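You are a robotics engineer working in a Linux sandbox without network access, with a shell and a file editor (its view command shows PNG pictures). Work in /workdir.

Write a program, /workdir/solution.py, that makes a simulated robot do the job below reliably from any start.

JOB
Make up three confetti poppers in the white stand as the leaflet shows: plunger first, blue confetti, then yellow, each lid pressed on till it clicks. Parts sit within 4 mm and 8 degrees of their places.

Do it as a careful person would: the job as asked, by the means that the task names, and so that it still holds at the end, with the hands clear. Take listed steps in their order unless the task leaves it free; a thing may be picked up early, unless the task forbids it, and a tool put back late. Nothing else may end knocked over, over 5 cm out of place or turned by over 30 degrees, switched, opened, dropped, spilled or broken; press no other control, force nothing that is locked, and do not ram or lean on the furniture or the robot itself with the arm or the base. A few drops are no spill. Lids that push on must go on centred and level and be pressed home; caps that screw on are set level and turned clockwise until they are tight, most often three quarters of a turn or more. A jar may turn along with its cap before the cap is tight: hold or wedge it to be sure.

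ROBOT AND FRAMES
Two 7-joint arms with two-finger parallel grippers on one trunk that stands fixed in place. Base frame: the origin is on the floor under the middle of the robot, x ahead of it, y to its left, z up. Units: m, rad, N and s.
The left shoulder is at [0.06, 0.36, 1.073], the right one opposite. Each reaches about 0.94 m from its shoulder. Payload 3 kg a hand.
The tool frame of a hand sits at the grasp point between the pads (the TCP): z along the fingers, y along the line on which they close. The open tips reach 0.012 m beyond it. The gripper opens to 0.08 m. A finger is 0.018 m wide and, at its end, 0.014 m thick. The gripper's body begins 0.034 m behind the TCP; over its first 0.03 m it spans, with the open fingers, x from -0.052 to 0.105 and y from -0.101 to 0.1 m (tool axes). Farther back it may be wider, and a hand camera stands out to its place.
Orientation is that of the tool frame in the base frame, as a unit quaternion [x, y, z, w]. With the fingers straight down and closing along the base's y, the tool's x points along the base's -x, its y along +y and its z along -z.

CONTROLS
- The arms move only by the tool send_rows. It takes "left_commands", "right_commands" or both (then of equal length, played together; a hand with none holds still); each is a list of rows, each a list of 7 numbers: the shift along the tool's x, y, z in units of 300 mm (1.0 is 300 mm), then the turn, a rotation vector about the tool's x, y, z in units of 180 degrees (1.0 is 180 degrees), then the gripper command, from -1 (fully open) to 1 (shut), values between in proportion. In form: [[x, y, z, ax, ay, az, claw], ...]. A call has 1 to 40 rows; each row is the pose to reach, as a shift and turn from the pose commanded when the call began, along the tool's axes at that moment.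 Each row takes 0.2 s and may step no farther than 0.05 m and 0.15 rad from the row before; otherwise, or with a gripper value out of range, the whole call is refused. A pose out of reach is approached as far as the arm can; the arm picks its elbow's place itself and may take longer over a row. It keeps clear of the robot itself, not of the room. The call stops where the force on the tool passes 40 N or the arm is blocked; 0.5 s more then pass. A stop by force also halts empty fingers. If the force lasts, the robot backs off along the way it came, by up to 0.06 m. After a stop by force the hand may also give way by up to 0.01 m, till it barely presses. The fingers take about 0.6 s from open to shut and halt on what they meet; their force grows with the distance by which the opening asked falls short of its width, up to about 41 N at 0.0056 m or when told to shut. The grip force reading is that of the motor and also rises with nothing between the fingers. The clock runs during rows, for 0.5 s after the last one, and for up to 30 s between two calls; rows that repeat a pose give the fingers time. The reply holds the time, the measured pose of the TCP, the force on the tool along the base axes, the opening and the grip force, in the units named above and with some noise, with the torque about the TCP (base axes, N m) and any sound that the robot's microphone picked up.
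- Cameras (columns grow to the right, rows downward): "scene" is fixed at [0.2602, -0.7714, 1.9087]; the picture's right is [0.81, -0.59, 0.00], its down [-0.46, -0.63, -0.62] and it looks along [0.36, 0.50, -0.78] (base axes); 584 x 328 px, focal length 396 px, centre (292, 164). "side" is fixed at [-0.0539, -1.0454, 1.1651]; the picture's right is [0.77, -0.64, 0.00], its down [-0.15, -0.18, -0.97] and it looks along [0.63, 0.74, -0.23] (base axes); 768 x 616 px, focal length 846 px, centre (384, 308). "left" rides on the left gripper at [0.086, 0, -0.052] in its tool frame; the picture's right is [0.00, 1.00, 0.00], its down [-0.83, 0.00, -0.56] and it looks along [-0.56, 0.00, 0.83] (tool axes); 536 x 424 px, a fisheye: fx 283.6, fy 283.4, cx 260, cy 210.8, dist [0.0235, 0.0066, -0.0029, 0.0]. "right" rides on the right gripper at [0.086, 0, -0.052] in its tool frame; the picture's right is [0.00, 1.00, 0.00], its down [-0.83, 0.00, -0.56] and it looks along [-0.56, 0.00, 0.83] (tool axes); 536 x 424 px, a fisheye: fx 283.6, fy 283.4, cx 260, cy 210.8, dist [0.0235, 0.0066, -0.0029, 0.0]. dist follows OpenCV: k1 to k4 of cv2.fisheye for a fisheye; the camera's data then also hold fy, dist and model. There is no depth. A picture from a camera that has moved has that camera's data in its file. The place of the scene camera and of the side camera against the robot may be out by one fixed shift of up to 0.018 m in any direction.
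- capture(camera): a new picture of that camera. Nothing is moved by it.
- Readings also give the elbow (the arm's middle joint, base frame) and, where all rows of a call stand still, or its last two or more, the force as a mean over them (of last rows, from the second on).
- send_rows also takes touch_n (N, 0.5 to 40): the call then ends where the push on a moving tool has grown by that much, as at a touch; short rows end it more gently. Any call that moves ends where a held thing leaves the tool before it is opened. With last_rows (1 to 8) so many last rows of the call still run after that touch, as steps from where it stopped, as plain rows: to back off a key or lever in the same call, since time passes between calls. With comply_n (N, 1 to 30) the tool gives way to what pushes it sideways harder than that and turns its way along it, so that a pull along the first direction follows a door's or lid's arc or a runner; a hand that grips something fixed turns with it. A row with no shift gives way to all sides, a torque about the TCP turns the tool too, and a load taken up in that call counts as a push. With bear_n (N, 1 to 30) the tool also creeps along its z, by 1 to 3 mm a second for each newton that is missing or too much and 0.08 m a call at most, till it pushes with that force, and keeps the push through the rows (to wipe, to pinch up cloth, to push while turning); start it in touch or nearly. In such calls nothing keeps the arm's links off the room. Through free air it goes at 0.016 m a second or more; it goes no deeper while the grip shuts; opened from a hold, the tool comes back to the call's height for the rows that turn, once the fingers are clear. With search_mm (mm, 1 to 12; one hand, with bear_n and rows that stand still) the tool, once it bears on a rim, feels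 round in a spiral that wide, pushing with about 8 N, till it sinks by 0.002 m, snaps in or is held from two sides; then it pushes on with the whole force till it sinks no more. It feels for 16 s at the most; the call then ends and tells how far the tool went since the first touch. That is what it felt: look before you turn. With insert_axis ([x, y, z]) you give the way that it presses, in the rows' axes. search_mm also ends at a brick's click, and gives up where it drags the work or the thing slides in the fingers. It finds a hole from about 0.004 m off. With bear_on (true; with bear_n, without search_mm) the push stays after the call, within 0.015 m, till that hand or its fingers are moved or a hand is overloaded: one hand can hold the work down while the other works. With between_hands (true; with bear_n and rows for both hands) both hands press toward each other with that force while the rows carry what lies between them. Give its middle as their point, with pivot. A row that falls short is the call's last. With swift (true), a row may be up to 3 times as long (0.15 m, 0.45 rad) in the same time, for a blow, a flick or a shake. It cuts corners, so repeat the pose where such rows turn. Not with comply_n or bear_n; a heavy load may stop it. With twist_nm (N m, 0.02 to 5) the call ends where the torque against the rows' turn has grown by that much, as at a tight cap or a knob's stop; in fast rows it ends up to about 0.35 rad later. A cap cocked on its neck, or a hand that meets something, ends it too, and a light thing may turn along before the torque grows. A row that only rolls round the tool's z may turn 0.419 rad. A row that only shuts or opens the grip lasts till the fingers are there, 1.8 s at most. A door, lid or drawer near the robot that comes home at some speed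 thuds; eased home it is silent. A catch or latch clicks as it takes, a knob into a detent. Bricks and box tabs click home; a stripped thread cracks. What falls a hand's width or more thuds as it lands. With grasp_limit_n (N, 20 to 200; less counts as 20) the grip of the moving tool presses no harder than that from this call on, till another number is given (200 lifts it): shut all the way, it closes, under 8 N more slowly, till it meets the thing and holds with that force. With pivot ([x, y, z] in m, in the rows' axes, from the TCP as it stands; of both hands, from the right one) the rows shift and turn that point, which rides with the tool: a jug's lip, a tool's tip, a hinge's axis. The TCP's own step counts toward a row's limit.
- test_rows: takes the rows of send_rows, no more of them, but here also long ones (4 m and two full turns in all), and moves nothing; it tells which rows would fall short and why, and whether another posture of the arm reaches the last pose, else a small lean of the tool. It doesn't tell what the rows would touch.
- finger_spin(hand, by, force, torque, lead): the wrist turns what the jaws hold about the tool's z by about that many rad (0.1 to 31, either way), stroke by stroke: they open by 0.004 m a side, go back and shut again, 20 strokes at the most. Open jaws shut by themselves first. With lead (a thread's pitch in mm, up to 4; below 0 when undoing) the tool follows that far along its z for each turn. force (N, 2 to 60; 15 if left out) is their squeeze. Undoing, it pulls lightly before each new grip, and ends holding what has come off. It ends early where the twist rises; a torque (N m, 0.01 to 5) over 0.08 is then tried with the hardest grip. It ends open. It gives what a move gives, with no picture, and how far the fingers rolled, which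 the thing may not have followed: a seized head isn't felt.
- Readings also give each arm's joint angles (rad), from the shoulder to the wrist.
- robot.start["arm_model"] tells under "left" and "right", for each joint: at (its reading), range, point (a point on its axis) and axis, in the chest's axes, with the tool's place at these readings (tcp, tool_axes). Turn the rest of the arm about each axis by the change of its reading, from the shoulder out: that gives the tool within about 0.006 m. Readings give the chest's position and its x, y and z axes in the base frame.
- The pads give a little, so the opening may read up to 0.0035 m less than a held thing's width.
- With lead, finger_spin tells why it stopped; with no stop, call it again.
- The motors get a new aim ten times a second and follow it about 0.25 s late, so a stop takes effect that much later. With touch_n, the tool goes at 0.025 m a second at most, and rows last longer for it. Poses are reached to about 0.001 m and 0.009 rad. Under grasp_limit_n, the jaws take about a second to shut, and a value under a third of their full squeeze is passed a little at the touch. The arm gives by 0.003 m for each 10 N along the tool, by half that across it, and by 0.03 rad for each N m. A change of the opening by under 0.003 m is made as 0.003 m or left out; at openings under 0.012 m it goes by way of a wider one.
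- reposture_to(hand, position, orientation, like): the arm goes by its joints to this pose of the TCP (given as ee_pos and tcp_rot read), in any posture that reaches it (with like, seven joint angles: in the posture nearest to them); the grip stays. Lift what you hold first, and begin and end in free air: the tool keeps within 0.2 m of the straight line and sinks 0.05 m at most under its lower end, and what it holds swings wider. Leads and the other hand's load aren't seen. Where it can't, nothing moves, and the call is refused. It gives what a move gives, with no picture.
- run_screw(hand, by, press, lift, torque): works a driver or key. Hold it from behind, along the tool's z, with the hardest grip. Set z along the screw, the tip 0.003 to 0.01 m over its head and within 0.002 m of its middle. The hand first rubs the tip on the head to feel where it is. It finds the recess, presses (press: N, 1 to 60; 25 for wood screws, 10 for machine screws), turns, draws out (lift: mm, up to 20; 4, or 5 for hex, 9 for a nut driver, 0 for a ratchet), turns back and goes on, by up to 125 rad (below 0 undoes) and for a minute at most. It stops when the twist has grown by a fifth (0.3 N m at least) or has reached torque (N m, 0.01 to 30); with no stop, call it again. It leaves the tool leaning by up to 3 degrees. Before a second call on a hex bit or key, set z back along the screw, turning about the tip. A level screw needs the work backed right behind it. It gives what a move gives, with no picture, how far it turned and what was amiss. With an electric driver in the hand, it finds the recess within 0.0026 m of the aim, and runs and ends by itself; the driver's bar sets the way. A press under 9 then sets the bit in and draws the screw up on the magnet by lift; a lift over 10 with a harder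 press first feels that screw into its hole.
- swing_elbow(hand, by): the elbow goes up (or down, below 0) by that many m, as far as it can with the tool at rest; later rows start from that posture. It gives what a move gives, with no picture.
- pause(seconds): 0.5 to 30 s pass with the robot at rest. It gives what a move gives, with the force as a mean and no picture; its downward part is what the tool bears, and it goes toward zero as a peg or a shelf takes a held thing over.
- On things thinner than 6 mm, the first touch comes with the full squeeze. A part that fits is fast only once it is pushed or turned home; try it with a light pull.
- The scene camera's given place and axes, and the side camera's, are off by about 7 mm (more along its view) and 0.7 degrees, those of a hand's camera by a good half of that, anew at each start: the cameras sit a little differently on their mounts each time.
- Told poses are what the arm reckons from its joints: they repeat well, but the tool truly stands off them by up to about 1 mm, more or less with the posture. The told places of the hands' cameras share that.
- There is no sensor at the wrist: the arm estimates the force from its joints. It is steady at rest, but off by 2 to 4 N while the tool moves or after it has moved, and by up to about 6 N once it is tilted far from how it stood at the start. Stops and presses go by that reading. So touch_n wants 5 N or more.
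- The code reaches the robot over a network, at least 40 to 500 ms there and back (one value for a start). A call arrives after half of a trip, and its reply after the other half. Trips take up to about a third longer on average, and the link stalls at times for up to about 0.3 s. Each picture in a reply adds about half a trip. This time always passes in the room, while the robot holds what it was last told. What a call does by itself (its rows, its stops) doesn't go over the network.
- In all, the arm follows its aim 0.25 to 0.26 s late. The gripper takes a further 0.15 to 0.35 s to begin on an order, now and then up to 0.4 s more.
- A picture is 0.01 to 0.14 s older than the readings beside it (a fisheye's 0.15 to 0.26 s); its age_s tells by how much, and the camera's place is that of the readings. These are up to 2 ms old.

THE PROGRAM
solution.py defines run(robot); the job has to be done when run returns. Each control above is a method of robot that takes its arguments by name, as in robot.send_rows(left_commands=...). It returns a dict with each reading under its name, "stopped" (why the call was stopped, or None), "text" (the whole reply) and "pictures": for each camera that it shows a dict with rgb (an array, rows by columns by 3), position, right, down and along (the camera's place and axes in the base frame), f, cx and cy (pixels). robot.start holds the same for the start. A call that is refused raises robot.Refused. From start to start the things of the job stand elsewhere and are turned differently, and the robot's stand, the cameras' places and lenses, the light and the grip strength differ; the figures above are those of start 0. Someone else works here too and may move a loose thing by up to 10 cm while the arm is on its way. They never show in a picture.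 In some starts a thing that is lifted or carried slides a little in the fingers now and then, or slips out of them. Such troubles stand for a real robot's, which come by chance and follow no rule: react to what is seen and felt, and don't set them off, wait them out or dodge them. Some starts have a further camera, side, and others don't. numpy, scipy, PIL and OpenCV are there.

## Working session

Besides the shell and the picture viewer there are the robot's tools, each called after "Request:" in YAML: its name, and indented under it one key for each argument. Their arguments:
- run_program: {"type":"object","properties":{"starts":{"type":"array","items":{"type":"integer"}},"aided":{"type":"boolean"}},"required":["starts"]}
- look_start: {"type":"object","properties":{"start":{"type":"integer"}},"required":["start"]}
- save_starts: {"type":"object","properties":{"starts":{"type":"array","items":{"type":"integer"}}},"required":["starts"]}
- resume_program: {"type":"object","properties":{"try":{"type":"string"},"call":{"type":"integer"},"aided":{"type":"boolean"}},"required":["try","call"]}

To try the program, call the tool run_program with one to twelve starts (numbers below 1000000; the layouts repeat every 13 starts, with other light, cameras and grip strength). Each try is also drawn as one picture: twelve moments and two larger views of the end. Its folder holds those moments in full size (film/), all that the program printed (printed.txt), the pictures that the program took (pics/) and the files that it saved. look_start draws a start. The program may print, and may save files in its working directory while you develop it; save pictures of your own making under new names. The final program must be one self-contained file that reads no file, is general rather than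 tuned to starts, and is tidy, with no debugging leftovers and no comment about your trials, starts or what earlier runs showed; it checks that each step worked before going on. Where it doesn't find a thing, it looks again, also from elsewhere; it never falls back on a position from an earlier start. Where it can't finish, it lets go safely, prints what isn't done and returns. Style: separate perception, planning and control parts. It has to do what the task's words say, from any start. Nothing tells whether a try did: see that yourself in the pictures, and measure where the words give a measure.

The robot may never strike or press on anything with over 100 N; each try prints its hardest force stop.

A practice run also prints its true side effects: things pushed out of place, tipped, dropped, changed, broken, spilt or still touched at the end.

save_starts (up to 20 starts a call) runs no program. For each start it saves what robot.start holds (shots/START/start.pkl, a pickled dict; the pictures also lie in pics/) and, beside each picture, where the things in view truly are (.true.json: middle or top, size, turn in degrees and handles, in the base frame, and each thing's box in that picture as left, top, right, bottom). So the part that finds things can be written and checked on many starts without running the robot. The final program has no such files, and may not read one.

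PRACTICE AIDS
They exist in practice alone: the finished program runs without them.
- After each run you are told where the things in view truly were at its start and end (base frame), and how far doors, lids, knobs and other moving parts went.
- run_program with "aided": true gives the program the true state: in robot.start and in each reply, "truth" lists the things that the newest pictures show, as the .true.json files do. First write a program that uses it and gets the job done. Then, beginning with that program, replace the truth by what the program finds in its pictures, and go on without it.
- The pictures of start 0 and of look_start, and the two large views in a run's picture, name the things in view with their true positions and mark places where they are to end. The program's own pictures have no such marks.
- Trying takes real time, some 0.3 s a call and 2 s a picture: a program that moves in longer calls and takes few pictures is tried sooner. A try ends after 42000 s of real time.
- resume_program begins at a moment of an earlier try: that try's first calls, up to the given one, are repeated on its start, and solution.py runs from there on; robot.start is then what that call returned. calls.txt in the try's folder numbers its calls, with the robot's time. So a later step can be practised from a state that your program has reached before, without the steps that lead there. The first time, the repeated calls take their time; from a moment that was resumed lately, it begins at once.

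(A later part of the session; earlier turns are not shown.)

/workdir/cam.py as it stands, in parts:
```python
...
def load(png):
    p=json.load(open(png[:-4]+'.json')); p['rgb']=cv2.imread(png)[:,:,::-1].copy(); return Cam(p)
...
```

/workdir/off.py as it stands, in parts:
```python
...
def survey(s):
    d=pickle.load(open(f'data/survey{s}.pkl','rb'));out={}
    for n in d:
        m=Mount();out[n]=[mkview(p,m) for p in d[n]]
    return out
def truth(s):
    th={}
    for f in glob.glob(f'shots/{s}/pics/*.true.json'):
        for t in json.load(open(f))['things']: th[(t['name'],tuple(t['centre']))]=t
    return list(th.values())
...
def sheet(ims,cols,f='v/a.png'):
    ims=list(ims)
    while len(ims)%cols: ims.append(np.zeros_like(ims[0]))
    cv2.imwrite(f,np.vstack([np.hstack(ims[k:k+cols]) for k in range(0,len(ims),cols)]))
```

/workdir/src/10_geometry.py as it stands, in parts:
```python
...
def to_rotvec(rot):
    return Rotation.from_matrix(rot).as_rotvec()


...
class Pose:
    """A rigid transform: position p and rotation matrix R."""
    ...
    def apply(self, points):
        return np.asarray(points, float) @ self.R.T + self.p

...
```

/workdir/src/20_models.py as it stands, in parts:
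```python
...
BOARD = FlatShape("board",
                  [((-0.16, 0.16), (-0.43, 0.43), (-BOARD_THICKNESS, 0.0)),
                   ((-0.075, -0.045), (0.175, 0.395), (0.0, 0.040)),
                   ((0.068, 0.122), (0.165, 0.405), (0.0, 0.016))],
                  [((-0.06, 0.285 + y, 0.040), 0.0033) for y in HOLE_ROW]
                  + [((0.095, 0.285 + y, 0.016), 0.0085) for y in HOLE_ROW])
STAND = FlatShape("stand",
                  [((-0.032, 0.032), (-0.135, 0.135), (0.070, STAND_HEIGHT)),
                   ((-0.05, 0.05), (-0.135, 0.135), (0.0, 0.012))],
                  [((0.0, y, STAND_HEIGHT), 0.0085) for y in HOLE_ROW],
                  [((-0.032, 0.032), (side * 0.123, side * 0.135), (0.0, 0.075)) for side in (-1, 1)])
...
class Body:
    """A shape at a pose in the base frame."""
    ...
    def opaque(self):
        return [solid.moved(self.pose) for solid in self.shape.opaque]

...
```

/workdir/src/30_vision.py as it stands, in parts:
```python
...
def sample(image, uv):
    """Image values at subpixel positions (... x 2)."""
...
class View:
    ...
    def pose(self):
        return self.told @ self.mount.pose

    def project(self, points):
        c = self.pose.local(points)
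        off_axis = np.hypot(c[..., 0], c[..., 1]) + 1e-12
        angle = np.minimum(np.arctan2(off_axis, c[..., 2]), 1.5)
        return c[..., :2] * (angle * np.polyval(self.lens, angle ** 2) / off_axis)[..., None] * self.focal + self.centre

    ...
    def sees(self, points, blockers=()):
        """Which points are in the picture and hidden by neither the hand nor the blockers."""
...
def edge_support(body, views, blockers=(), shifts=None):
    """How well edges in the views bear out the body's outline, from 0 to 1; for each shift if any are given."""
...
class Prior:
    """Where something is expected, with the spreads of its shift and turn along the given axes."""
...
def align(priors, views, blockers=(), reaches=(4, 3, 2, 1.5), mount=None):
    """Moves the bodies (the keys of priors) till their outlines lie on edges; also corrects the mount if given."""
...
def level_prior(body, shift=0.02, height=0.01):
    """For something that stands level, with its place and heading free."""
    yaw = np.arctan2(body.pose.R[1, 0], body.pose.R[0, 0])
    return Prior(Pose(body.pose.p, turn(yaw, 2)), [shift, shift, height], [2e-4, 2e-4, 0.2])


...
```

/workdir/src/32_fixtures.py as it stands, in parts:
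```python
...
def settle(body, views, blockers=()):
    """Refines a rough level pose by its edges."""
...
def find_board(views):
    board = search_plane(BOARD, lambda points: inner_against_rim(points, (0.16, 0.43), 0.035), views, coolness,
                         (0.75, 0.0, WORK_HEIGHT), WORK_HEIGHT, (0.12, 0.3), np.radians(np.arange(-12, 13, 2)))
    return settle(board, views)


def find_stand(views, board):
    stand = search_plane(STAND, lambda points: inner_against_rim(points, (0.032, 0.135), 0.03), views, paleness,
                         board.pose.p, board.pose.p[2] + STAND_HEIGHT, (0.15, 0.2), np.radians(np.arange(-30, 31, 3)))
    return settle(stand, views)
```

```bash
cd /workdir && cat src/50_motion.py src/60_control.py; cat build.sh ex/survey.py off.py t_cal.py
```

```text
# ---------------------------------------------------------------- planning: clearance, postures and routes

FULL_OPENING = 0.08
CAMERA_IN_TOOL = np.array([0.086, 0.0, -0.052])
FAR = 0.05


def hand_axes(azimuth, pitch):
    """Tool axes with the fingers down and the camera toward the azimuth, then raised by the pitch."""
    c, s = np.cos(pitch), np.sin(pitch)
    return turn(azimuth, 2) @ np.array([[c, 0.0, s], [0.0, -1.0, 0.0], [s, 0.0, -c]])


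def skin(solids, spacing):
    """Points on the surfaces of the solids."""
    points = []
    for solid in solids:
        ticks = [np.linspace(-h, h, int(np.ceil(2 * h / spacing)) + 1) for h in solid.half]
        grid = np.stack(np.meshgrid(*ticks), -1).reshape(-1, 3)
        grid = grid[(np.abs(grid) >= solid.half - 1e-9).any(1)]
        if solid.round:
            grid[:, :2] = unit(grid[:, :2]) * np.abs(grid[:, :2]).max(1, keepdims=True)
        points.append(solid.pose.apply(grid))
    return np.concatenate(points)


HAND_SKIN = skin(HAND_BODY + HAND_FITTINGS, 0.017)


def hand_skin(opening, load=None):
    """Points on the hand in the tool frame, and on its load (a body posed in that frame)."""
    pieces = [HAND_SKIN, skin(finger_solids(opening), 0.007)]
    return np.concatenate(pieces + ([skin(load.solids(), 0.008)] if load else []))


def clearance(solids, points, radii=0.0):
    """For each set of points (... x N x 3), as spheres, the gap to the nearest solid, FAR at most."""
    gaps = np.full(points.shape[:-1], FAR)
    radii = np.broadcast_to(radii, gaps.shape)
    x, y, z = np.moveaxis(points, -1, 0).copy()
    for solid in solids:
        centre, extent = solid.pose.p, np.abs(solid.pose.R) @ solid.half + FAR + radii.max()
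        near = (np.abs(x - centre[0]) < extent[0]) & (np.abs(y - centre[1]) < extent[1]) & (z < centre[2] + extent[2])
        if near.any():
            gaps[near] = np.minimum(gaps[near], solid.distance(points[near]) - radii[near])
    return gaps.min(-1)


def hand_clearance(solids, poses, points):
    """The clearance of points of the tool frame at each tool pose."""
    gaps = [clearance(solids, np.array([pose.apply(points) for pose in poses[k:k + 100]]))
            for k in range(0, len(poses), 100)]
    return np.concatenate(gaps) if gaps else np.zeros(0)


def link_clearance(model, solids, q):
    """The clearance of the wrist, forearm and elbow in each posture."""
    position, rotation, elbow, wrist = model.forward(q)
    spheres = [(position - back * rotation[..., 2], 0.047) for back in (0.13, 0.16, 0.19, 0.23)]
    spheres += [(wrist + share * (elbow - wrist), 0.085) for share in (0.0, 0.25, 0.5, 0.75, 1.0)]
    return clearance(solids, np.stack([centre for centre, _ in spheres], -2), [r for _, r in spheres])


def best_posture(model, pose, solids, near, travel_cost=0.04):
    """The easiest posture for a pose and its cost: elbow high, joints off their limits, close to `near`."""
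    q = model.postures(pose)
    margin = np.minimum(q - JOINT_RANGE[:, 0], JOINT_RANGE[:, 1] - q)
    q, margin = q[margin.min(1) > 0.13], margin[margin.min(1) > 0.13]
    if not len(q):
        return None, np.inf
    margin[:, 3] *= 0.6
    gap = link_clearance(model, solids, q)
    cost = (3.0 * (1.40 - model.forward(q)[2][:, 2]) + 12.0 * (np.maximum(0.35 - margin, 0.0) ** 2).sum(1)
            + 0.08 * (q[:, 0] ** 2 + q[:, 2] ** 2) + travel_cost * np.abs(q - near).sum(1) + 10.0 * (FAR - gap))
    cost[gap < 0.008] = np.inf
    return (q[cost.argmin()], cost.min()) if np.isfinite(cost.min()) else (None, np.inf)


def nearest_posture(model, pose, near):
    """The posture that the arm slides into from `near`, or None if there is none close by."""
    q = model.postures(pose, step=0.01)
    q = q[np.minimum(q - JOINT_RANGE[:, 0], JOINT_RANGE[:, 1] - q).min(1) > 0.08]
    change = np.linalg.norm(q - near, axis=1)
    return q[change.argmin()] if len(q) and change.min() < 0.8 else None


def sweep_clearance(model, solids, points, start, end):
    """The least clearance on the straight way between two postures, less the slack that mid-way needs."""
    share = np.linspace(0, 1, int(np.abs(end - start).max() / 0.06) + 6)
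    q = start + share[:, None] * (end - start)
    gaps = np.minimum(hand_clearance(solids, [model.tool(a) for a in q], points), link_clearance(model, solids, q))
    needed = np.minimum(0.022, np.minimum(gaps[0] + 0.05 * share, gaps[-1] + 0.05 * (1 - share)) - 0.002)
    return (gaps - needed).min()


def plan_route(model, solids, points, start, end):
    """Postures to pass from start to end, as low as clears everything; None if there is no such way."""
    def raised(q, lift):
        tool = model.tool(q)
        inward = unit((model.shoulder - tool.p) * [1, 1, 0])
        return nearest_posture(model, tool.shifted(lift * (UP + 0.3 * inward)), q)

    routes = [[end]]
    for lift in (0.03, 0.06, 0.1, 0.15, 0.2):
        first, middle, last = raised(start, lift), raised((start + end) / 2, lift), raised(end, lift)
        routes += [[middle, end], [first, end], [last, end], [first, last, end], [first, middle, last, end]]
    for route in routes:
        if all(q is not None for q in route) and all(sweep_clearance(model, solids, points, a, b) >= 0
                                                     for a, b in zip([start] + route, route)):
            return route
    return None


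def viewpoint(eye, azimuth, pitch):
    """The tool pose that puts the camera at eye; the angles are in degrees."""
    axes = hand_axes(np.radians(azimuth), np.radians(pitch))
    return Pose(eye - axes @ CAMERA_IN_TOOL, axes)
# ---------------------------------------------------------------- control

class StepFailed(Exception):
    """A step did not work; the text says why."""


class Arm:
    """One arm: its latest readings and its elementary moves."""

    def __init__(self, robot, name):
        self.robot, self.name = robot, name
        self.model = ArmModel(name, robot.start)
        self.mount = Mount()
        self.claw = -1.0
        self.load = None
        self.read(robot.start)

    def read(self, reply):
        self.pose = Pose(reply[self.name + "_ee_pos"], Rotation.from_quat(reply[self.name + "_tcp_rot"]).as_matrix())
        self.joints = np.array(reply[self.name + "_joint angles"])
        self.force = np.array(reply[self.name + "_contact_force"])
        self.opening = reply[self.name + "_opening"]
        return reply

    def rest(self, seconds=0.5):
        return self.read(self.robot.pause(seconds=seconds))

    def look(self):
        """A picture taken at rest."""
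        self.rest()
        return View(self.robot.capture(camera=self.name)["pictures"][self.name], self.mount, self.pose, self.opening)

    def send(self, steps, **options):
        """Plays rows, each a shift (m) and a rotation vector (rad) in the tool's axes."""
        rows = [[*(step[:3] / 0.3).tolist(), *(step[3:] / np.pi).tolist(), self.claw] for step in steps]
        return self.read(self.robot.send_rows(**{self.name + "_commands": rows}, **options))

    def slide(self, target, speed=0.1, **options):
        """Goes straight to a pose close by."""
        change = self.pose.inverse() @ target
        step = np.append(change.p, to_rotvec(change.R))
        count = max(np.linalg.norm(step[:3]) / (0.2 * speed), np.linalg.norm(step[3:]) / 0.06)
        count = int(np.clip(np.ceil(count), 1, 40))
        return self.send([step * (k + 1) / count for k in range(count)], **options)

    def set_opening(self, width, **options):
        self.claw = float(np.clip(1 - 2 * width / FULL_OPENING, -1, 1))
        return self.send([np.zeros(6)], **options)

    def swing(self, posture):
        """Goes straight in joint space, in stretches short enough to keep to the planned way."""
        start = self.joints
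        count = int(np.ceil(np.abs(posture - start).max() / 1.3 + 1e-9))
        for k in range(1, count + 1):
            q = start + (posture - start) * k / count
            tool = self.model.tool(q)
            try:
                reply = self.read(self.robot.reposture_to(
                    hand=self.name, position=tool.p.tolist(), like=q.tolist(),
                    orientation=Rotation.from_matrix(tool.R).as_quat().tolist()))
            except self.robot.Refused as refusal:
                raise StepFailed(f"the {self.name} arm can't take a posture ({refusal})") from refusal
            if reply["stopped"]:
                raise StepFailed(f"the {self.name} arm was stopped on its way ({reply['stopped']})")

    def travel(self, posture, solids):
        """Goes to a posture by a route that clears the solids."""
        route = plan_route(self.model, solids, hand_skin(self.opening, self.load), self.joints, posture)
        if route is None:
            raise StepFailed(f"the {self.name} arm has no clear way")
        for q in route:
            self.swing(q)

    def go(self, pose, solids):
        posture, _ = best_posture(self.model, pose, solids, self.joints, travel_cost=0.15)
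        if posture is None:
            raise StepFailed(f"the {self.name} arm can't reach a pose")
        self.travel(posture, solids)
#!/bin/bash
# ./build.sh [extra files]: joins the sources into solution.py
cd /workdir
python3 - "$@" <<'P'
import glob,sys
parts=[open(f).read().strip('\n') for f in sorted(glob.glob('src/*.py'))+sys.argv[1:]]
open('solution.py','w').write('\n\n\n'.join(parts)+'\n')
P
python3 -m py_compile solution.py
import pickle,time
SURVEY={'left':[((-0.07,0.16,0.28),-90,0),((-0.17,0.42,0.27),180,0),((-0.17,0.05,0.29),175,0),((-0.04,0.58,0.27),90,5),((0.07,0.46,0.28),5,25),((0.07,0.25,0.28),-10,25),((0.02,0.02,0.29),-25,30)],
 'right':[((-0.17,-0.28,0.28),180,0),((-0.06,-0.42,0.28),-90,5),((0.04,-0.33,0.28),5,25),((0.0,-0.10,0.29),25,30)]}
def rawview(v): return dict(rgb=v.rgb.astype(np.uint8),position=v.told.p,right=v.told.R[:,0],down=v.told.R[:,1],along=v.told.R[:,2],f=v.focal[0],fy=v.focal[1],cx=v.centre[0],cy=v.centre[1],dist=v.lens[:4][::-1],tool=(v.tool.p,v.tool.R),opening=v.opening)
def run(robot):
    arms={n:Arm(robot,n) for n in SIDES}
    vs={n:[View(robot.start['pictures'][n],a.mount,a.pose,a.opening)] for n,a in arms.items()}
    board=find_board(vs['left']+vs['right'])
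    solids=[s.moved(board.pose) for s in KEEP_OUT+[BENCH,box((-0.2,0.2),(-0.45,0.6),(0,0.095))]]
    for n,a in arms.items():
        for eye,az,pitch in SURVEY[n]:
            try:
                a.go(viewpoint(board.pose.apply(eye),az,pitch),solids);vs[n].append(a.look())
            except StepFailed as e: print(n,eye,e)
        if n=='left': a.go(Pose([0.42,0.45,1.08],hand_axes(np.pi,0)),solids)
    pickle.dump({n:[rawview(v) for v in vs[n]] for n in vs},open('survey.pkl','wb'))
from solution import *
import pickle,time,sys,json,glob
np.set_printoptions(precision=4,suppress=True,linewidth=200)
def mkview(p,m): return View(p,m,Pose(*p['tool']),p['opening'])
def survey(s):
    d=pickle.load(open(f'data/survey{s}.pkl','rb'));out={}
    for n in d:
        m=Mount();out[n]=[mkview(p,m) for p in d[n]]
    return out
def truth(s):
    th={}
    for f in glob.glob(f'shots/{s}/pics/*.true.json'):
        for t in json.load(open(f))['things']: th[(t['name'],tuple(t['centre']))]=t
    return list(th.values())
def overlay(v,bodies,blockers=(),k=1,crop=None):
    im=cv2.resize(v.rgb[:,:,::-1].astype(np.uint8),None,fx=k,fy=k,interpolation=cv2.INTER_CUBIC)
    for b in bodies:
        for u in v.project(visible_outline(b,v,blockers)[0]):
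            u=(u+0.5)*k-0.5;cv2.circle(im,(int(u[0]*16),int(u[1]*16)),12,(0,0,255),-1,cv2.LINE_AA,4)
    if crop is not None:
        c=v.project(crop[0])*k;im=cv2.getRectSubPix(im,(crop[1],crop[1]),(float(round(c[0])),float(round(c[1]))))
    return im
def sheet(ims,cols,f='v/a.png'):
    ims=list(ims)
    while len(ims)%cols: ims.append(np.zeros_like(ims[0]))
    cv2.imwrite(f,np.vstack([np.hstack(ims[k:k+cols]) for k in range(0,len(ims),cols)]))
from off import *
for s in range(13):
    V=survey(s);t=time.time();b=find_board([V['left'][0],V['right'][0]]);o=''
    for n,vs in V.items():
        bb=settle(Body(BOARD,b.pose),vs);st=find_stand(vs,bb)
        align({bb:level_prior(bb),st:level_prior(st)},vs,(),(8,8,6,5,4,3,2,2,1.5),vs[0].mount)
        o+=f' | {bb.pose.p} {st.pose.p} {to_rotvec(st.pose.R)[2]:.3f} {edge_support(bb,vs,st.opaque()):.2f} {edge_support(st,vs):.2f}'
    print(s,o,round(time.time()-t,1))
```

View /workdir/start0/pics/000_side.png

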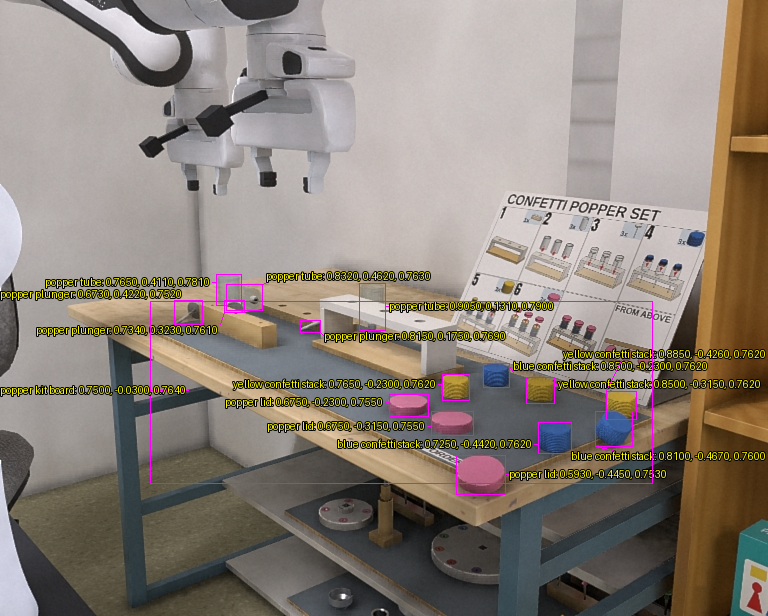

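```bash
cd /workdir && cat tabl.py; for s in 0 1 2 3; do echo == $s; python3 tabl.py $s; done; python3 - <<'E'
from off import *
V=survey(0)
sheet([v.rgb[:,:,::-1].astype(np.uint8) for v in V['left'][1:]+V['right'][1:]]+[V['left'][0].rgb[:,:,::-1].astype(np.uint8)],4)
E
cat shots/0/pics/000_scene.true.json | head -c 1500
```

```text
import json,glob,sys,os
for s in map(int,sys.argv[1:]):
    th={}
    for f in sorted(glob.glob(f'shots/{s}/pics/*.true.json')):
        for t in json.load(open(f))['things']:
            th[(t['name'],tuple(t['centre']))]=t
    print('---',s,[os.path.basename(f)[4:-4] for f in glob.glob(f'shots/{s}/pics/*.png')])
    for k in sorted(th):
        t=th[k]; print('  ',t['name'].replace('popper ','').replace(' confetti stack',''),t['centre'],t['size'],t['yaw'],t['tilt'])
== 0
--- 0 ['scene', 'left', 'right', 'side']
   blue [0.725, -0.442, 0.762] [0.039, 0.038, 0.026] -131.0 0
   blue [0.81, -0.467, 0.76] [0.039, 0.038, 0.026] 46.0 28
   blue [0.85, -0.23, 0.762] [0.039, 0.038, 0.026] -90.0 0
   kit board [0.75, -0.03, 0.764] [0.86, 0.32, 0.049] -90.0 0
   lid [0.593, -0.445, 0.753] [0.054, 0.054, 0.012] -129.0 15
   lid [0.675, -0.315, 0.755] [0.054, 0.054, 0.012] -90.0 0
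   lid [0.675, -0.23, 0.755] [0.054, 0.054, 0.012] -90.0 0
   plunger [0.673, 0.422, 0.752] [0.04, 0.04, 0.081] 111.0 77
   plunger [0.734, 0.323, 0.761] [0.04, 0.04, 0.081] 162.0 77
   plunger [0.815, 0.175, 0.769] [0.04, 0.04, 0.081] 83.0 64
   tube [0.765, 0.411, 0.781] [0.047, 0.047, 0.083] 74.0 0
   tube [0.832, 0.462, 0.763] [0.047, 0.047, 0.083] -180.0 90
   tube [0.905, 0.131, 0.79] [0.047, 0.047, 0.083] -55.0 0
   yellow [0.765, -0.23, 0.762] [0.039, 0.038, 0.026] -90.0 0
   yellow [0.85, -0.315, 0.762] [0.039, 0.038, 0.026] -90.0 0
   yellow [0.885, -0.426, 0.762] [0.039, 0.038, 0.026] 154.0 0
== 1
--- 1 ['scene', 'left', 'right', 'side']
   blue [0.765, -0.265, 0.762] [0.039, 0.038, 0.026] -90.0 0
   blue [0.777, -0.377, 0.762] [0.039, 0.038, 0.026] -39.0 0
   blue [0.85, -0.18, 0.762] [0.039, 0.038, 0.026] -90.0 0
   kit board [0.75, 0.02, 0.764] [0.86, 0.32, 0.049] -90.0 0
   lid [0.593, -0.399, 0.752] [0.054, 0.054, 0.012] 51.0 14
   lid [0.675, -0.265, 0.755] [0.054, 0.054, 0.012] -90.0 0
   lid [0.675, -0.18, 0.755] [0.054, 0.054, 0.012] -90.0 0
   plunger [0.585, 0.217, 0.756] [0.04, 0.04, 0.081] 145.0 70
   plunger [0.669, 0.425, 0.761] [0.04, 0.04, 0.081] -79.0 77
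   plunger [0.772, 0.471, 0.752] [0.04, 0.04, 0.081] 121.0 77
   tube [0.626, 0.321, 0.79] [0.047, 0.047, 0.083] -163.0 0
   tube [0.638, 0.066, 0.79] [0.047, 0.047, 0.083] -58.0 0
   tube [0.759, 0.28, 0.79] [0.047, 0.047, 0.083] -174.0 0
   yellow [0.765, -0.18, 0.762] [0.039, 0.038, 0.026] -90.0 0
   yellow [0.85, -0.35, 0.762] [0.039, 0.038, 0.026] -90.0 0
   yellow [0.85, -0.265, 0.762] [0.039, 0.038, 0.026] -90.0 0
== 2
--- 2 ['scene', 'left', 'right', 'side']
   blue [0.726, -0.417, 0.76] [0.039, 0.038, 0.026] -134.0 30
   blue [0.765, -0.265, 0.762] [0.039, 0.038, 0.026] -90.0 0
   blue [0.812, -0.409, 0.762] [0.039, 0.038, 0.026] 31.0 0
   kit board [0.75, 0.02, 0.764] [0.86, 0.32, 0.049] -90.0 0
   lid [0.642, -0.391, 0.755] [0.054, 0.054, 0.012] 15.0 0
   lid [0.675, -0.265, 0.755] [0.054, 0.054, 0.012] -90.0 0
   lid [0.675, -0.18, 0.755] [0.054, 0.054, 0.012] -90.0 0
   plunger [0.628, 0.319, 0.761] [0.04, 0.04, 0.081] -158.0 77
   plunger [0.781, 0.239, 0.769] [0.04, 0.04, 0.081] -76.0 89
   plunger [0.818, 0.531, 0.752] [0.04, 0.04, 0.081] 155.0 77
   tube [0.624, 0.224, 0.79] [0.047, 0.047, 0.083] 122.0 0
   tube [0.628, 0.466, 0.781] [0.047, 0.047, 0.083] 44.0 0
   tube [0.788, 0.393, 0.79] [0.047, 0.047, 0.083] 51.0 0
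   yellow [0.765, -0.18, 0.762] [0.039, 0.038, 0.026] -90.0 0
   yellow [0.85, -0.265, 0.762] [0.039, 0.038, 0.026] -90.0 0
   yellow [0.886, -0.417, 0.76] [0.039, 0.038, 0.026] -104.0 31
== 3
--- 3 ['scene', 'left', 'right', 'side']
   blue [0.75, -0.406, 0.762] [0.039, 0.038, 0.026] -57.0 0
   blue [0.765, -0.265, 0.762] [0.039, 0.038, 0.026] -90.0 0
   blue [0.85, -0.18, 0.762] [0.039, 0.038, 0.026] -90.0 0
   kit board [0.75, 0.02, 0.764] [0.86, 0.32, 0.049] -90.0 0
   lid [0.643, -0.385, 0.755] [0.054, 0.054, 0.012] -119.0 0
   lid [0.675, -0.265, 0.755] [0.054, 0.054, 0.012] -90.0 0
   lid [0.675, -0.18, 0.755] [0.054, 0.054, 0.012] -90.0 0
   plunger [0.648, 0.225, 0.761] [0.04, 0.04, 0.081] 10.0 77
   plunger [0.674, 0.423, 0.761] [0.04, 0.04, 0.081] -53.0 77
   plunger [0.732, 0.311, 0.761] [0.04, 0.04, 0.081] 24.0 77
   tube [0.643, 0.321, 0.79] [0.047, 0.047, 0.083] 137.0 0
   tube [0.693, -0.06, 0.79] [0.047, 0.047, 0.083] -153.0 0
   tube [0.844, 0.531, 0.763] [0.047, 0.047, 0.083] -8.0 90
   yellow [0.765, -0.18, 0.762] [0.039, 0.038, 0.026] -90.0 0
   yellow [0.85, -0.35, 0.762] [0.039, 0.038, 0.026] -90.0 0
   yellow [0.85, -0.265, 0.762] [0.039, 0.038, 0.026] -90.0 0
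{"time_s": 0.0, "things": [{"name": "popper tube", "centre": [0.832, 0.462, 0.763], "size": [0.047, 0.047, 0.083], "yaw": -180.0, "tilt": 90, "foot_top_z": [0.734, 0.791], "box": [217, 75, 234, 92]}, {"name": "popper plunger", "centre": [0.673, 0.422, 0.752], "size": [0.04, 0.04, 0.081], "yaw": 111.0, "tilt": 77, "foot_top_z": [0.72, 0.784], "box": [192, 96, 206, 113]}, {"name": "blue confetti stack", "centre": [0.85, -0.23, 0.762], "size": [0.039, 0.038, 0.026], "yaw": -90.0, "tilt": 0, "foot_top_z": [0.749, 0.775], "box": [327, 182, 338, 195]}, {"name": "yellow confetti stack", "centre": [0.85, -0.315, 0.762], "size": [0.039, 0.038, 0.026], "yaw": -90.0, "tilt": 0, "foot_top_z": [0.749, 0.775], "box": [342, 198, 355, 212]}, {"name": "popper tube", "centre": [0.765, 0.411, 0.781], "size": [0.047, 0.047, 0.083], "yaw": 74.0, "tilt": 0, "foot_top_z": [0.74, 0.823], "box": [211, 82, 224, 98]}, {"name": "popper plunger", "centre": [0.734, 0.323, 0.761], "size": [0.04, 0.04, 0.081], "yaw": 162.0, "tilt": 77, "foot_top_z": [0.729, 0.793]}, {"name": "blue confetti stack", "centre": [0.725, -0.442, 0.762], "size": [0.039, 0.038, 0.026], "yaw": -131.0, "tilt": 0, "foot_top_z": [0.749, 0.775], "box": [339, 246, 352, 261]}, {"name": "yellow confetti stack", "centre": [0.765, -0.23, 0.762], "size": [0.039, 0.038, 0.026], "yaw": -90.0, "tilt": 0, "foot_top_z": [0.749, 0.775], "box": [307, 194, 319, 207]}, {"name": "popper tube", "centre": [0.905, 0.131, 0.79], "size": [0.047, 0.047, 0.08
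```

View /workdir/v/a.png

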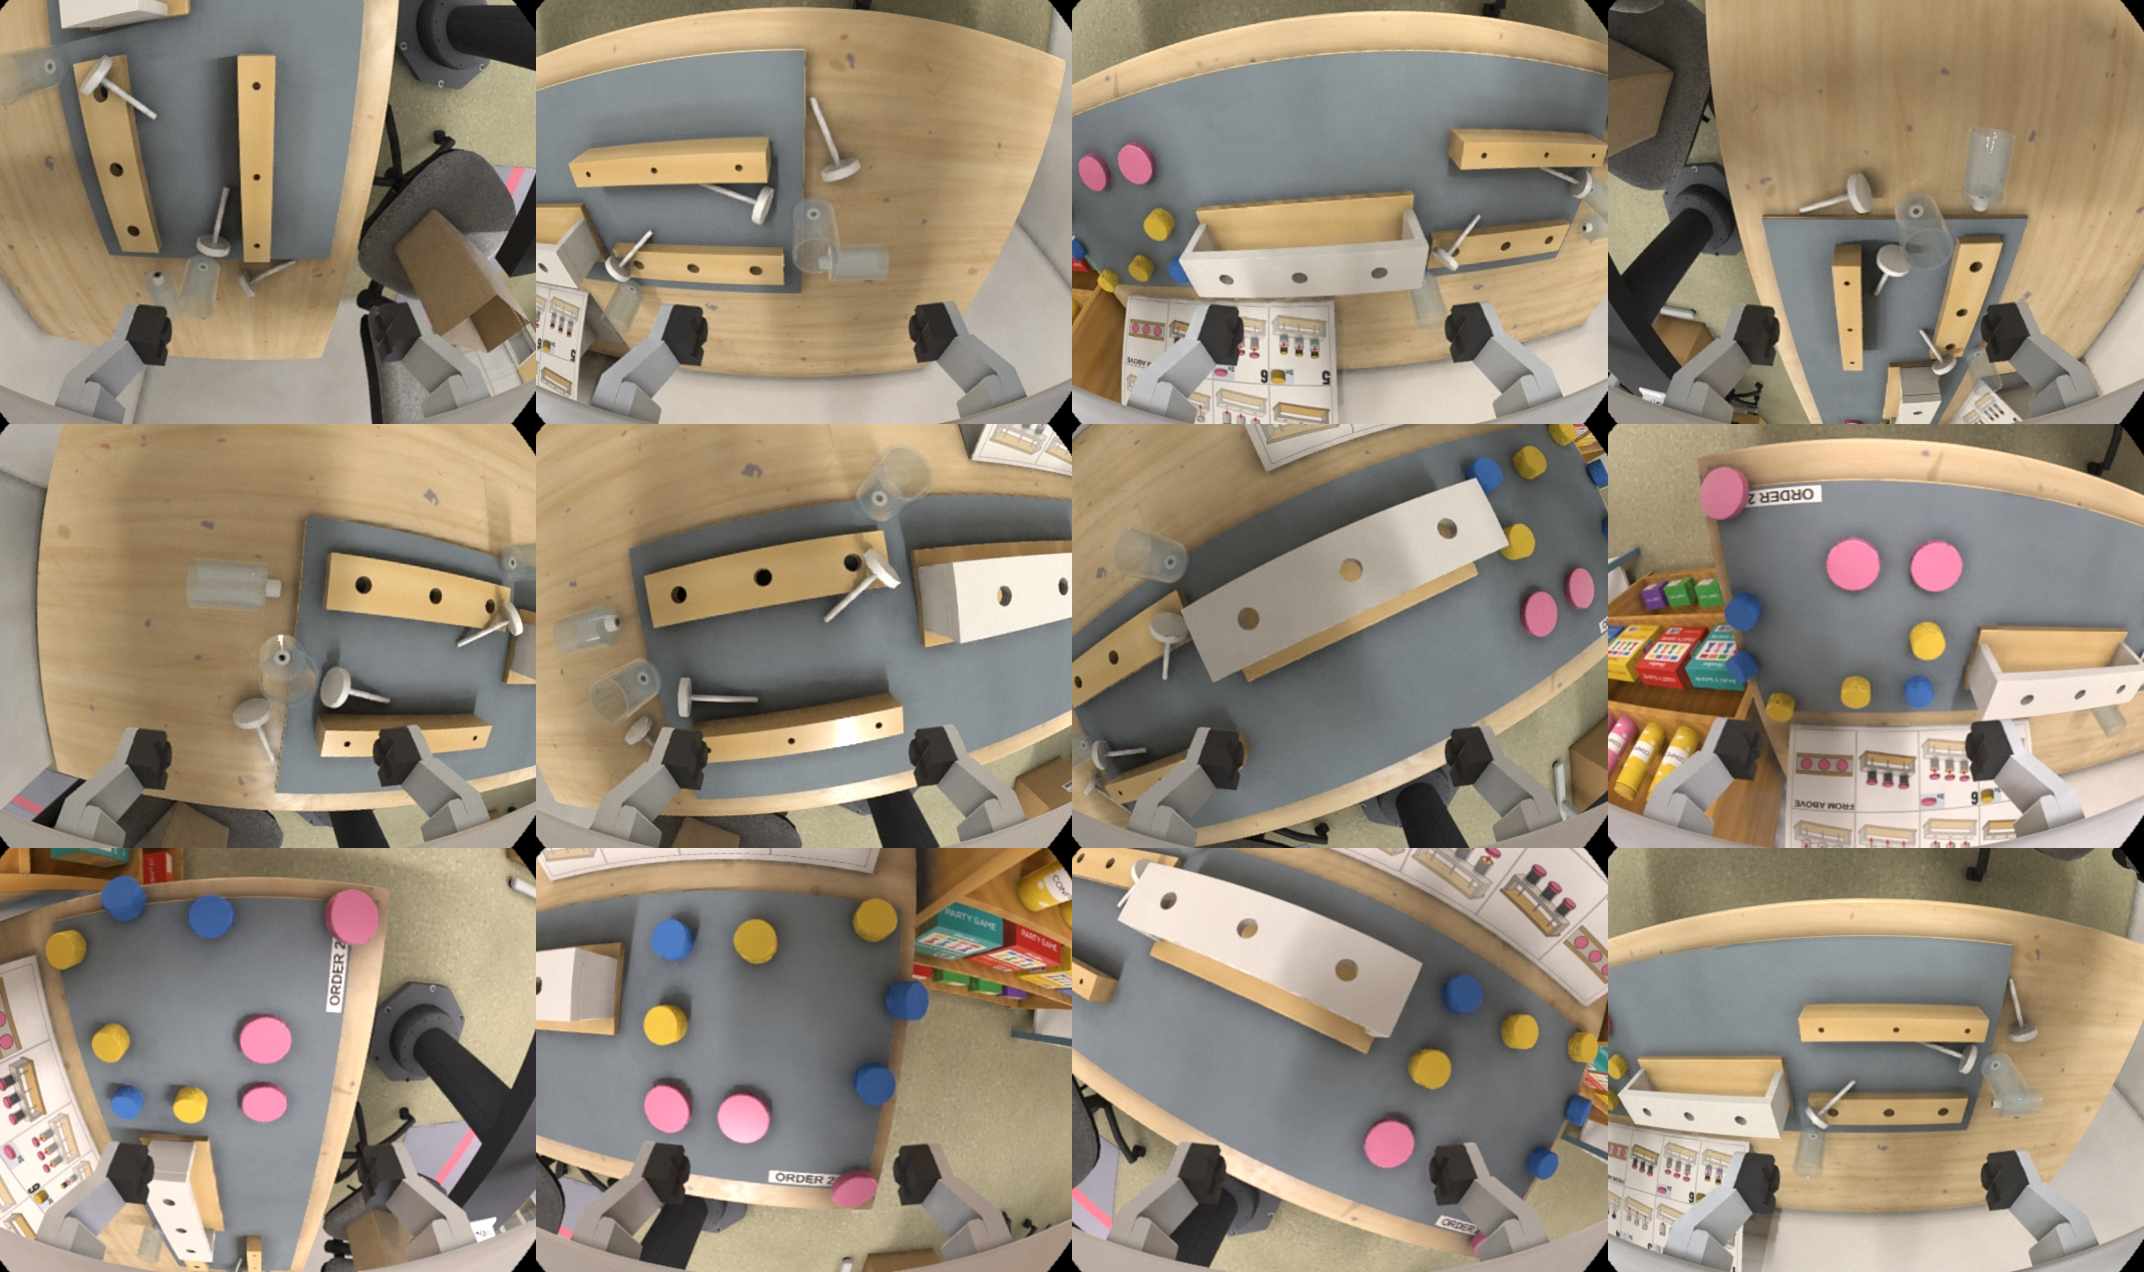

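```bash
cd /workdir && ./build.sh && cat > t_cal.py <<'E'
from off import *
out={}
for s in range(13):
    V=survey(s);t=time.time();b=find_board([V['left'][0],V['right'][0]]);o=''
    vs=V['left']
    bb=settle(Body(BOARD,b.pose),vs);st=find_stand(vs,bb)
    align({bb:level_prior(bb),st:level_prior(st)},vs,(),(8,8,6,5,4,3,2,2,1.5),vs[0].mount)
    vs=V['right'];b2=Body(BOARD,bb.pose);s2=Body(STAND,st.pose)
    align({b2:Prior(bb.pose,2e-5,2e-5),s2:Prior(st.pose,2e-5,2e-5)},vs,(),(14,12,10,8,6,5,4,3,2,2,1.5),vs[0].mount)
    m=vs[0].mount.pose;e1=(edge_support(b2,vs,s2.opaque()),edge_support(s2,vs))
    align({b2:Prior(bb.pose,1e-3,2e-3),s2:Prior(st.pose,1e-3,2e-3)},vs,(),(3,2,2,1.5,1.5),vs[0].mount)
    m2=vs[0].mount.pose
    print(s,np.round(m.p*1e3,1),np.round(to_rotvec(m.R)*57.3,2),np.round(e1,2),'|',np.round(m2.p*1e3,1),np.round((s2.pose.p-st.pose.p)*1e3,1),np.round((b2.pose.p-bb.pose.p)*1e3,1),round(edge_support(s2,vs),2),'L',np.round(V['left'][0].mount.pose.p*1e3,1))
    out[s]=dict(board=(bb.pose.p,bb.pose.R),stand=(st.pose.p,st.pose.R),left=(V['left'][0].mount.pose.p,V['left'][0].mount.pose.R),right=(m.p,m.R))
pickle.dump(out,open('data/cal.pkl','wb'))
E
python3 t_cal.py
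```

```text
0 [ 1.1 -1.4 -0.5] [-0.35  0.51 -0.17] [0.69 0.84] | [ 1.1 -1.1  0.7] [-0.5 -0.7 -0.3] [ 0.4 -0.1 -1.3] 0.84 L [-4.6 -4.1  1.3]
1 [-1.5 -2.4 -5.5] [-0.29  0.39 -0.38] [0.79 0.81] | [-2.2 -1.4 -3.7] [-1.1 -0.1 -0.8] [-0.   0.1 -1.9] 0.83 L [4.6 0.3 3.8]
2 [ 0.2  1.1 -7.6] [-0.17 -0.12 -0.42] [0.67 0.83] | [ 0.4  0.6 -7. ] [ 1.  -0.4 -0.4] [ 1.4  0.2 -1.3] 0.83 L [-1.4  2.  -0.1]
3 [ 2.2  1.7 -6.8] [-0.47  0.22  0.22] [0.75 0.78] | [ 1.2  3.2 -6.1] [-1.6 -0.2 -0.7] [-1.4  0.  -1.3] 0.81 L [ 0.9 -3.2 -3.7]
4 [ 2.6 -2.1 -4.1] [-0.45 -0.07 -0.01] [0.82 0.81] | [ 0.8 -1.4 -4.1] [-0.8  1.4 -0.6] [-0.5  2.  -1.4] 0.83 L [-2.1 -2.5  1.5]
5 [6.4 1.6 4.8] [ 0.1  -0.44 -0.16] [0.71 0.8 ] | [4.5 1.3 5.3] [-0.1  1.4 -0.5] [ 0.5  1.6 -1.5] 0.82 L [ 3.9 -3.1  0.8]
6 [ 0.4  0.1 -4.7] [-0.07  0.35 -0.05] [0.72 0.78] | [ 0.5  0.1 -2.5] [-0.4 -1.9 -1. ] [ 0.4 -1.4 -1.7] 0.8 L [ 2.9 -2.1 -5.8]
7 [-0.3  2.9  1.6] [-0.25 -0.19  0.55] [0.71 0.79] | [-1.9  4.1  2.2] [-1.7  1.  -1. ] [-1.6  1.1 -1.2] 0.8 L [ 2.  -0.1  3.6]
8 [1.  0.3 3.8] [-0.4   0.03  0.42] [0.76 0.79] | [1.4 0.1 5.4] [-0.2 -0.9 -0.8] [ 0.5 -0.4 -1.3] 0.8 L [-5.3 -1.9 -0. ]
9 [ 0.2 -1.5 -8.1] [ 0.07  0.44 -0.28] [0.77 0.79] | [ 0.3 -1.4 -7.8] [ 0.3 -0.2  0.1] [ 0.6 -0.1 -0.8] 0.79 L [ 3.1 -2.6  8.6]
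10 [ 2.5  1.4 -6. ] [-0.63 -0.03  0.35] [0.77 0.85] | [ 0.3  2.5 -6.4] [-1.2  1.2 -0.2] [-0.9  1.6 -0.7] 0.87 L [0.3 0.2 0.1]
11 [-2.5 -0.   2.1] [0.08 0.02 0.07] [0.72 0.78] | [-1.4 -0.4  2.7] [ 0.9 -0.9 -0. ] [ 1.6  0.  -1.3] 0.77 L [1.6 0.4 3.3]
12 [ 0.6 -0.5 -7.6] [ 0.38  0.11 -0.16] [0.79 0.82] | [ 0.7  0.1 -5.4] [-0.4 -1.3 -0.7] [ 0.5 -1.  -2.3] 0.83 L [ 3.  -2.  -3.4]
```

```bash
cd /workdir && cat >> off.py <<'E'
def scene(s):
    V=survey(s);c=pickle.load(open('data/cal.pkl','rb'))[s]
    for n in V: V[n][0].mount.pose=Pose(*c[n])
    return V,Body(BOARD,Pose(*c['board'])),Body(STAND,Pose(*c['stand']))
def centres(s,key): return [np.array(t['centre']) for t in truth(s) if key in t['name']]
E
python3 - <<'E'
from off import *
for s in range(13):
    V,b,st=scene(s);vs=V['left']+V['right'];o=f'{s:2d}'
    bl=b.opaque()+st.opaque()
    groups={k:[c+[0,0,h] for c in centres(s,k)] for k,h in (('blue',.013),('yellow',.013),('lid',.0065))}
    groups['rack']=[b.pose.apply([0.095,y,.0165]) for y in (.24,.33)]+[b.pose.apply([-0.06,y,.0405]) for y in (.24,.33)]
    groups['mat']=[b.pose.apply([x,y,.0005]) for x in (-.14,-.1) for y in (-.1,0,.1)]
    groups['wood']=[b.pose.apply([x,y,-.0085]) for x in (-.18,.175) for y in (.1,.3,.5)]
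    groups['white']=[st.pose.apply([0,y,.0825]) for y in (-.04,.04)]
    for k,ps in groups.items():
        ps=np.array(ps);c=np.concatenate([sample(cv2.GaussianBlur(v.rgb,(0,0),1),v.project(ps[v.sees(ps,bl)])) for v in vs if v.sees(ps,bl).any()])
        l=np.log(c+8);br=l[:,2]-l[:,0];gm=l[:,1]-(l[:,0]+l[:,2])/2
        o+=f' {k} {np.percentile(br,10):.2f},{np.percentile(br,90):.2f}/{np.median(gm):.2f}/{np.median(c.min(1)):.0f}'
    print(o)
E
```

```text
 0 blue 0.77,0.85/-0.02/62 yellow -1.25,-1.12/0.38/57 lid -0.37,-0.29/-0.38/126 rack -0.59,-0.47/0.09/120 mat 0.05,0.07/0.01/138 wood -0.47,-0.32/0.06/120 white -0.12,-0.10/0.01/216
 1 blue 0.84,0.87/0.01/63 yellow -1.19,-1.10/0.40/54 lid -0.34,-0.29/-0.35/137 rack -0.61,-0.43/0.12/105 mat 0.05,0.10/0.04/124 wood -0.47,-0.30/0.08/110 white -0.11,-0.07/0.03/183
 2 blue 0.78,0.86/-0.00/53 yellow -1.30,-1.10/0.40/53 lid -0.40,-0.31/-0.37/123 rack -0.58,-0.45/0.10/106 mat 0.01,0.09/0.02/119 wood -0.45,-0.33/0.07/105 white -0.14,-0.07/0.01/180
 3 blue 0.90,0.97/0.01/55 yellow -1.14,-1.03/0.41/54 lid -0.28,-0.24/-0.36/116 rack -0.52,-0.38/0.11/109 mat 0.14,0.18/0.03/109 wood -0.38,-0.24/0.08/115 white -0.03,-0.00/0.02/184
 4 blue 0.92,0.98/-0.00/62 yellow -1.16,-0.99/0.38/62 lid -0.34,-0.23/-0.38/124 rack -0.49,-0.35/0.09/119 mat 0.15,0.20/0.01/115 wood -0.35,-0.18/0.05/116 white -0.01,0.02/0.00/199
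 5 blue 0.82,0.95/-0.00/56 yellow -1.14,-1.03/0.39/55 lid -0.36,-0.24/-0.37/113 rack -0.59,-0.37/0.08/108 mat 0.07,0.17/0.01/118 wood -0.45,-0.26/0.05/112 white -0.10,0.00/-0.00/184
 6 blue 0.86,0.97/0.01/48 yellow -1.20,-1.06/0.40/41 lid -0.36,-0.25/-0.37/99 rack -0.64,-0.45/0.09/81 mat 0.05,0.15/0.02/96 wood -0.50,-0.33/0.05/89 white -0.13,-0.02/0.01/157
 7 blue 0.84,0.90/-0.00/55 yellow -1.22,-1.17/0.41/44 lid -0.36,-0.31/-0.37/111 rack -0.61,-0.31/0.08/100 mat 0.06,0.11/0.01/110 wood -0.47,-0.31/0.05/112 white -0.11,-0.05/0.01/176
 8 blue 0.90,0.95/0.01/55 yellow -1.15,-1.04/0.40/52 lid -0.30,-0.24/-0.37/115 rack -0.54,-0.38/0.10/106 mat 0.14,0.17/0.02/115 wood -0.39,-0.25/0.06/116 white -0.03,-0.00/0.01/184
 9 blue 0.73,0.79/0.00/55 yellow -1.34,-1.22/0.41/43 lid -0.45,-0.39/-0.38/109 rack -0.72,-0.61/0.11/75 mat -0.04,-0.01/0.03/102 wood -0.58,-0.45/0.08/91 white -0.21,-0.18/0.02/143
10 blue 0.92,0.96/-0.02/53 yellow -1.16,-1.03/0.37/48 lid -0.30,-0.23/-0.41/105 rack -0.51,-0.37/0.07/102 mat 0.12,0.20/-0.01/107 wood -0.38,-0.21/0.04/113 white -0.03,0.02/-0.01/182
11 blue 0.77,0.84/0.00/70 yellow -1.23,-1.16/0.40/59 lid -0.40,-0.33/-0.35/137 rack -0.62,-0.49/0.09/99 mat 0.01,0.06/0.01/116 wood -0.46,-0.34/0.05/110 white -0.12,-0.07/0.00/192
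12 blue 0.90,0.93/0.01/59 yellow -1.16,-1.05/0.40/57 lid -0.30,-0.24/-0.37/128 rack -0.53,-0.25/0.10/106 mat 0.06,0.15/0.03/112 wood -0.40,-0.25/0.07/102 white -0.04,-0.02/0.02/197
```

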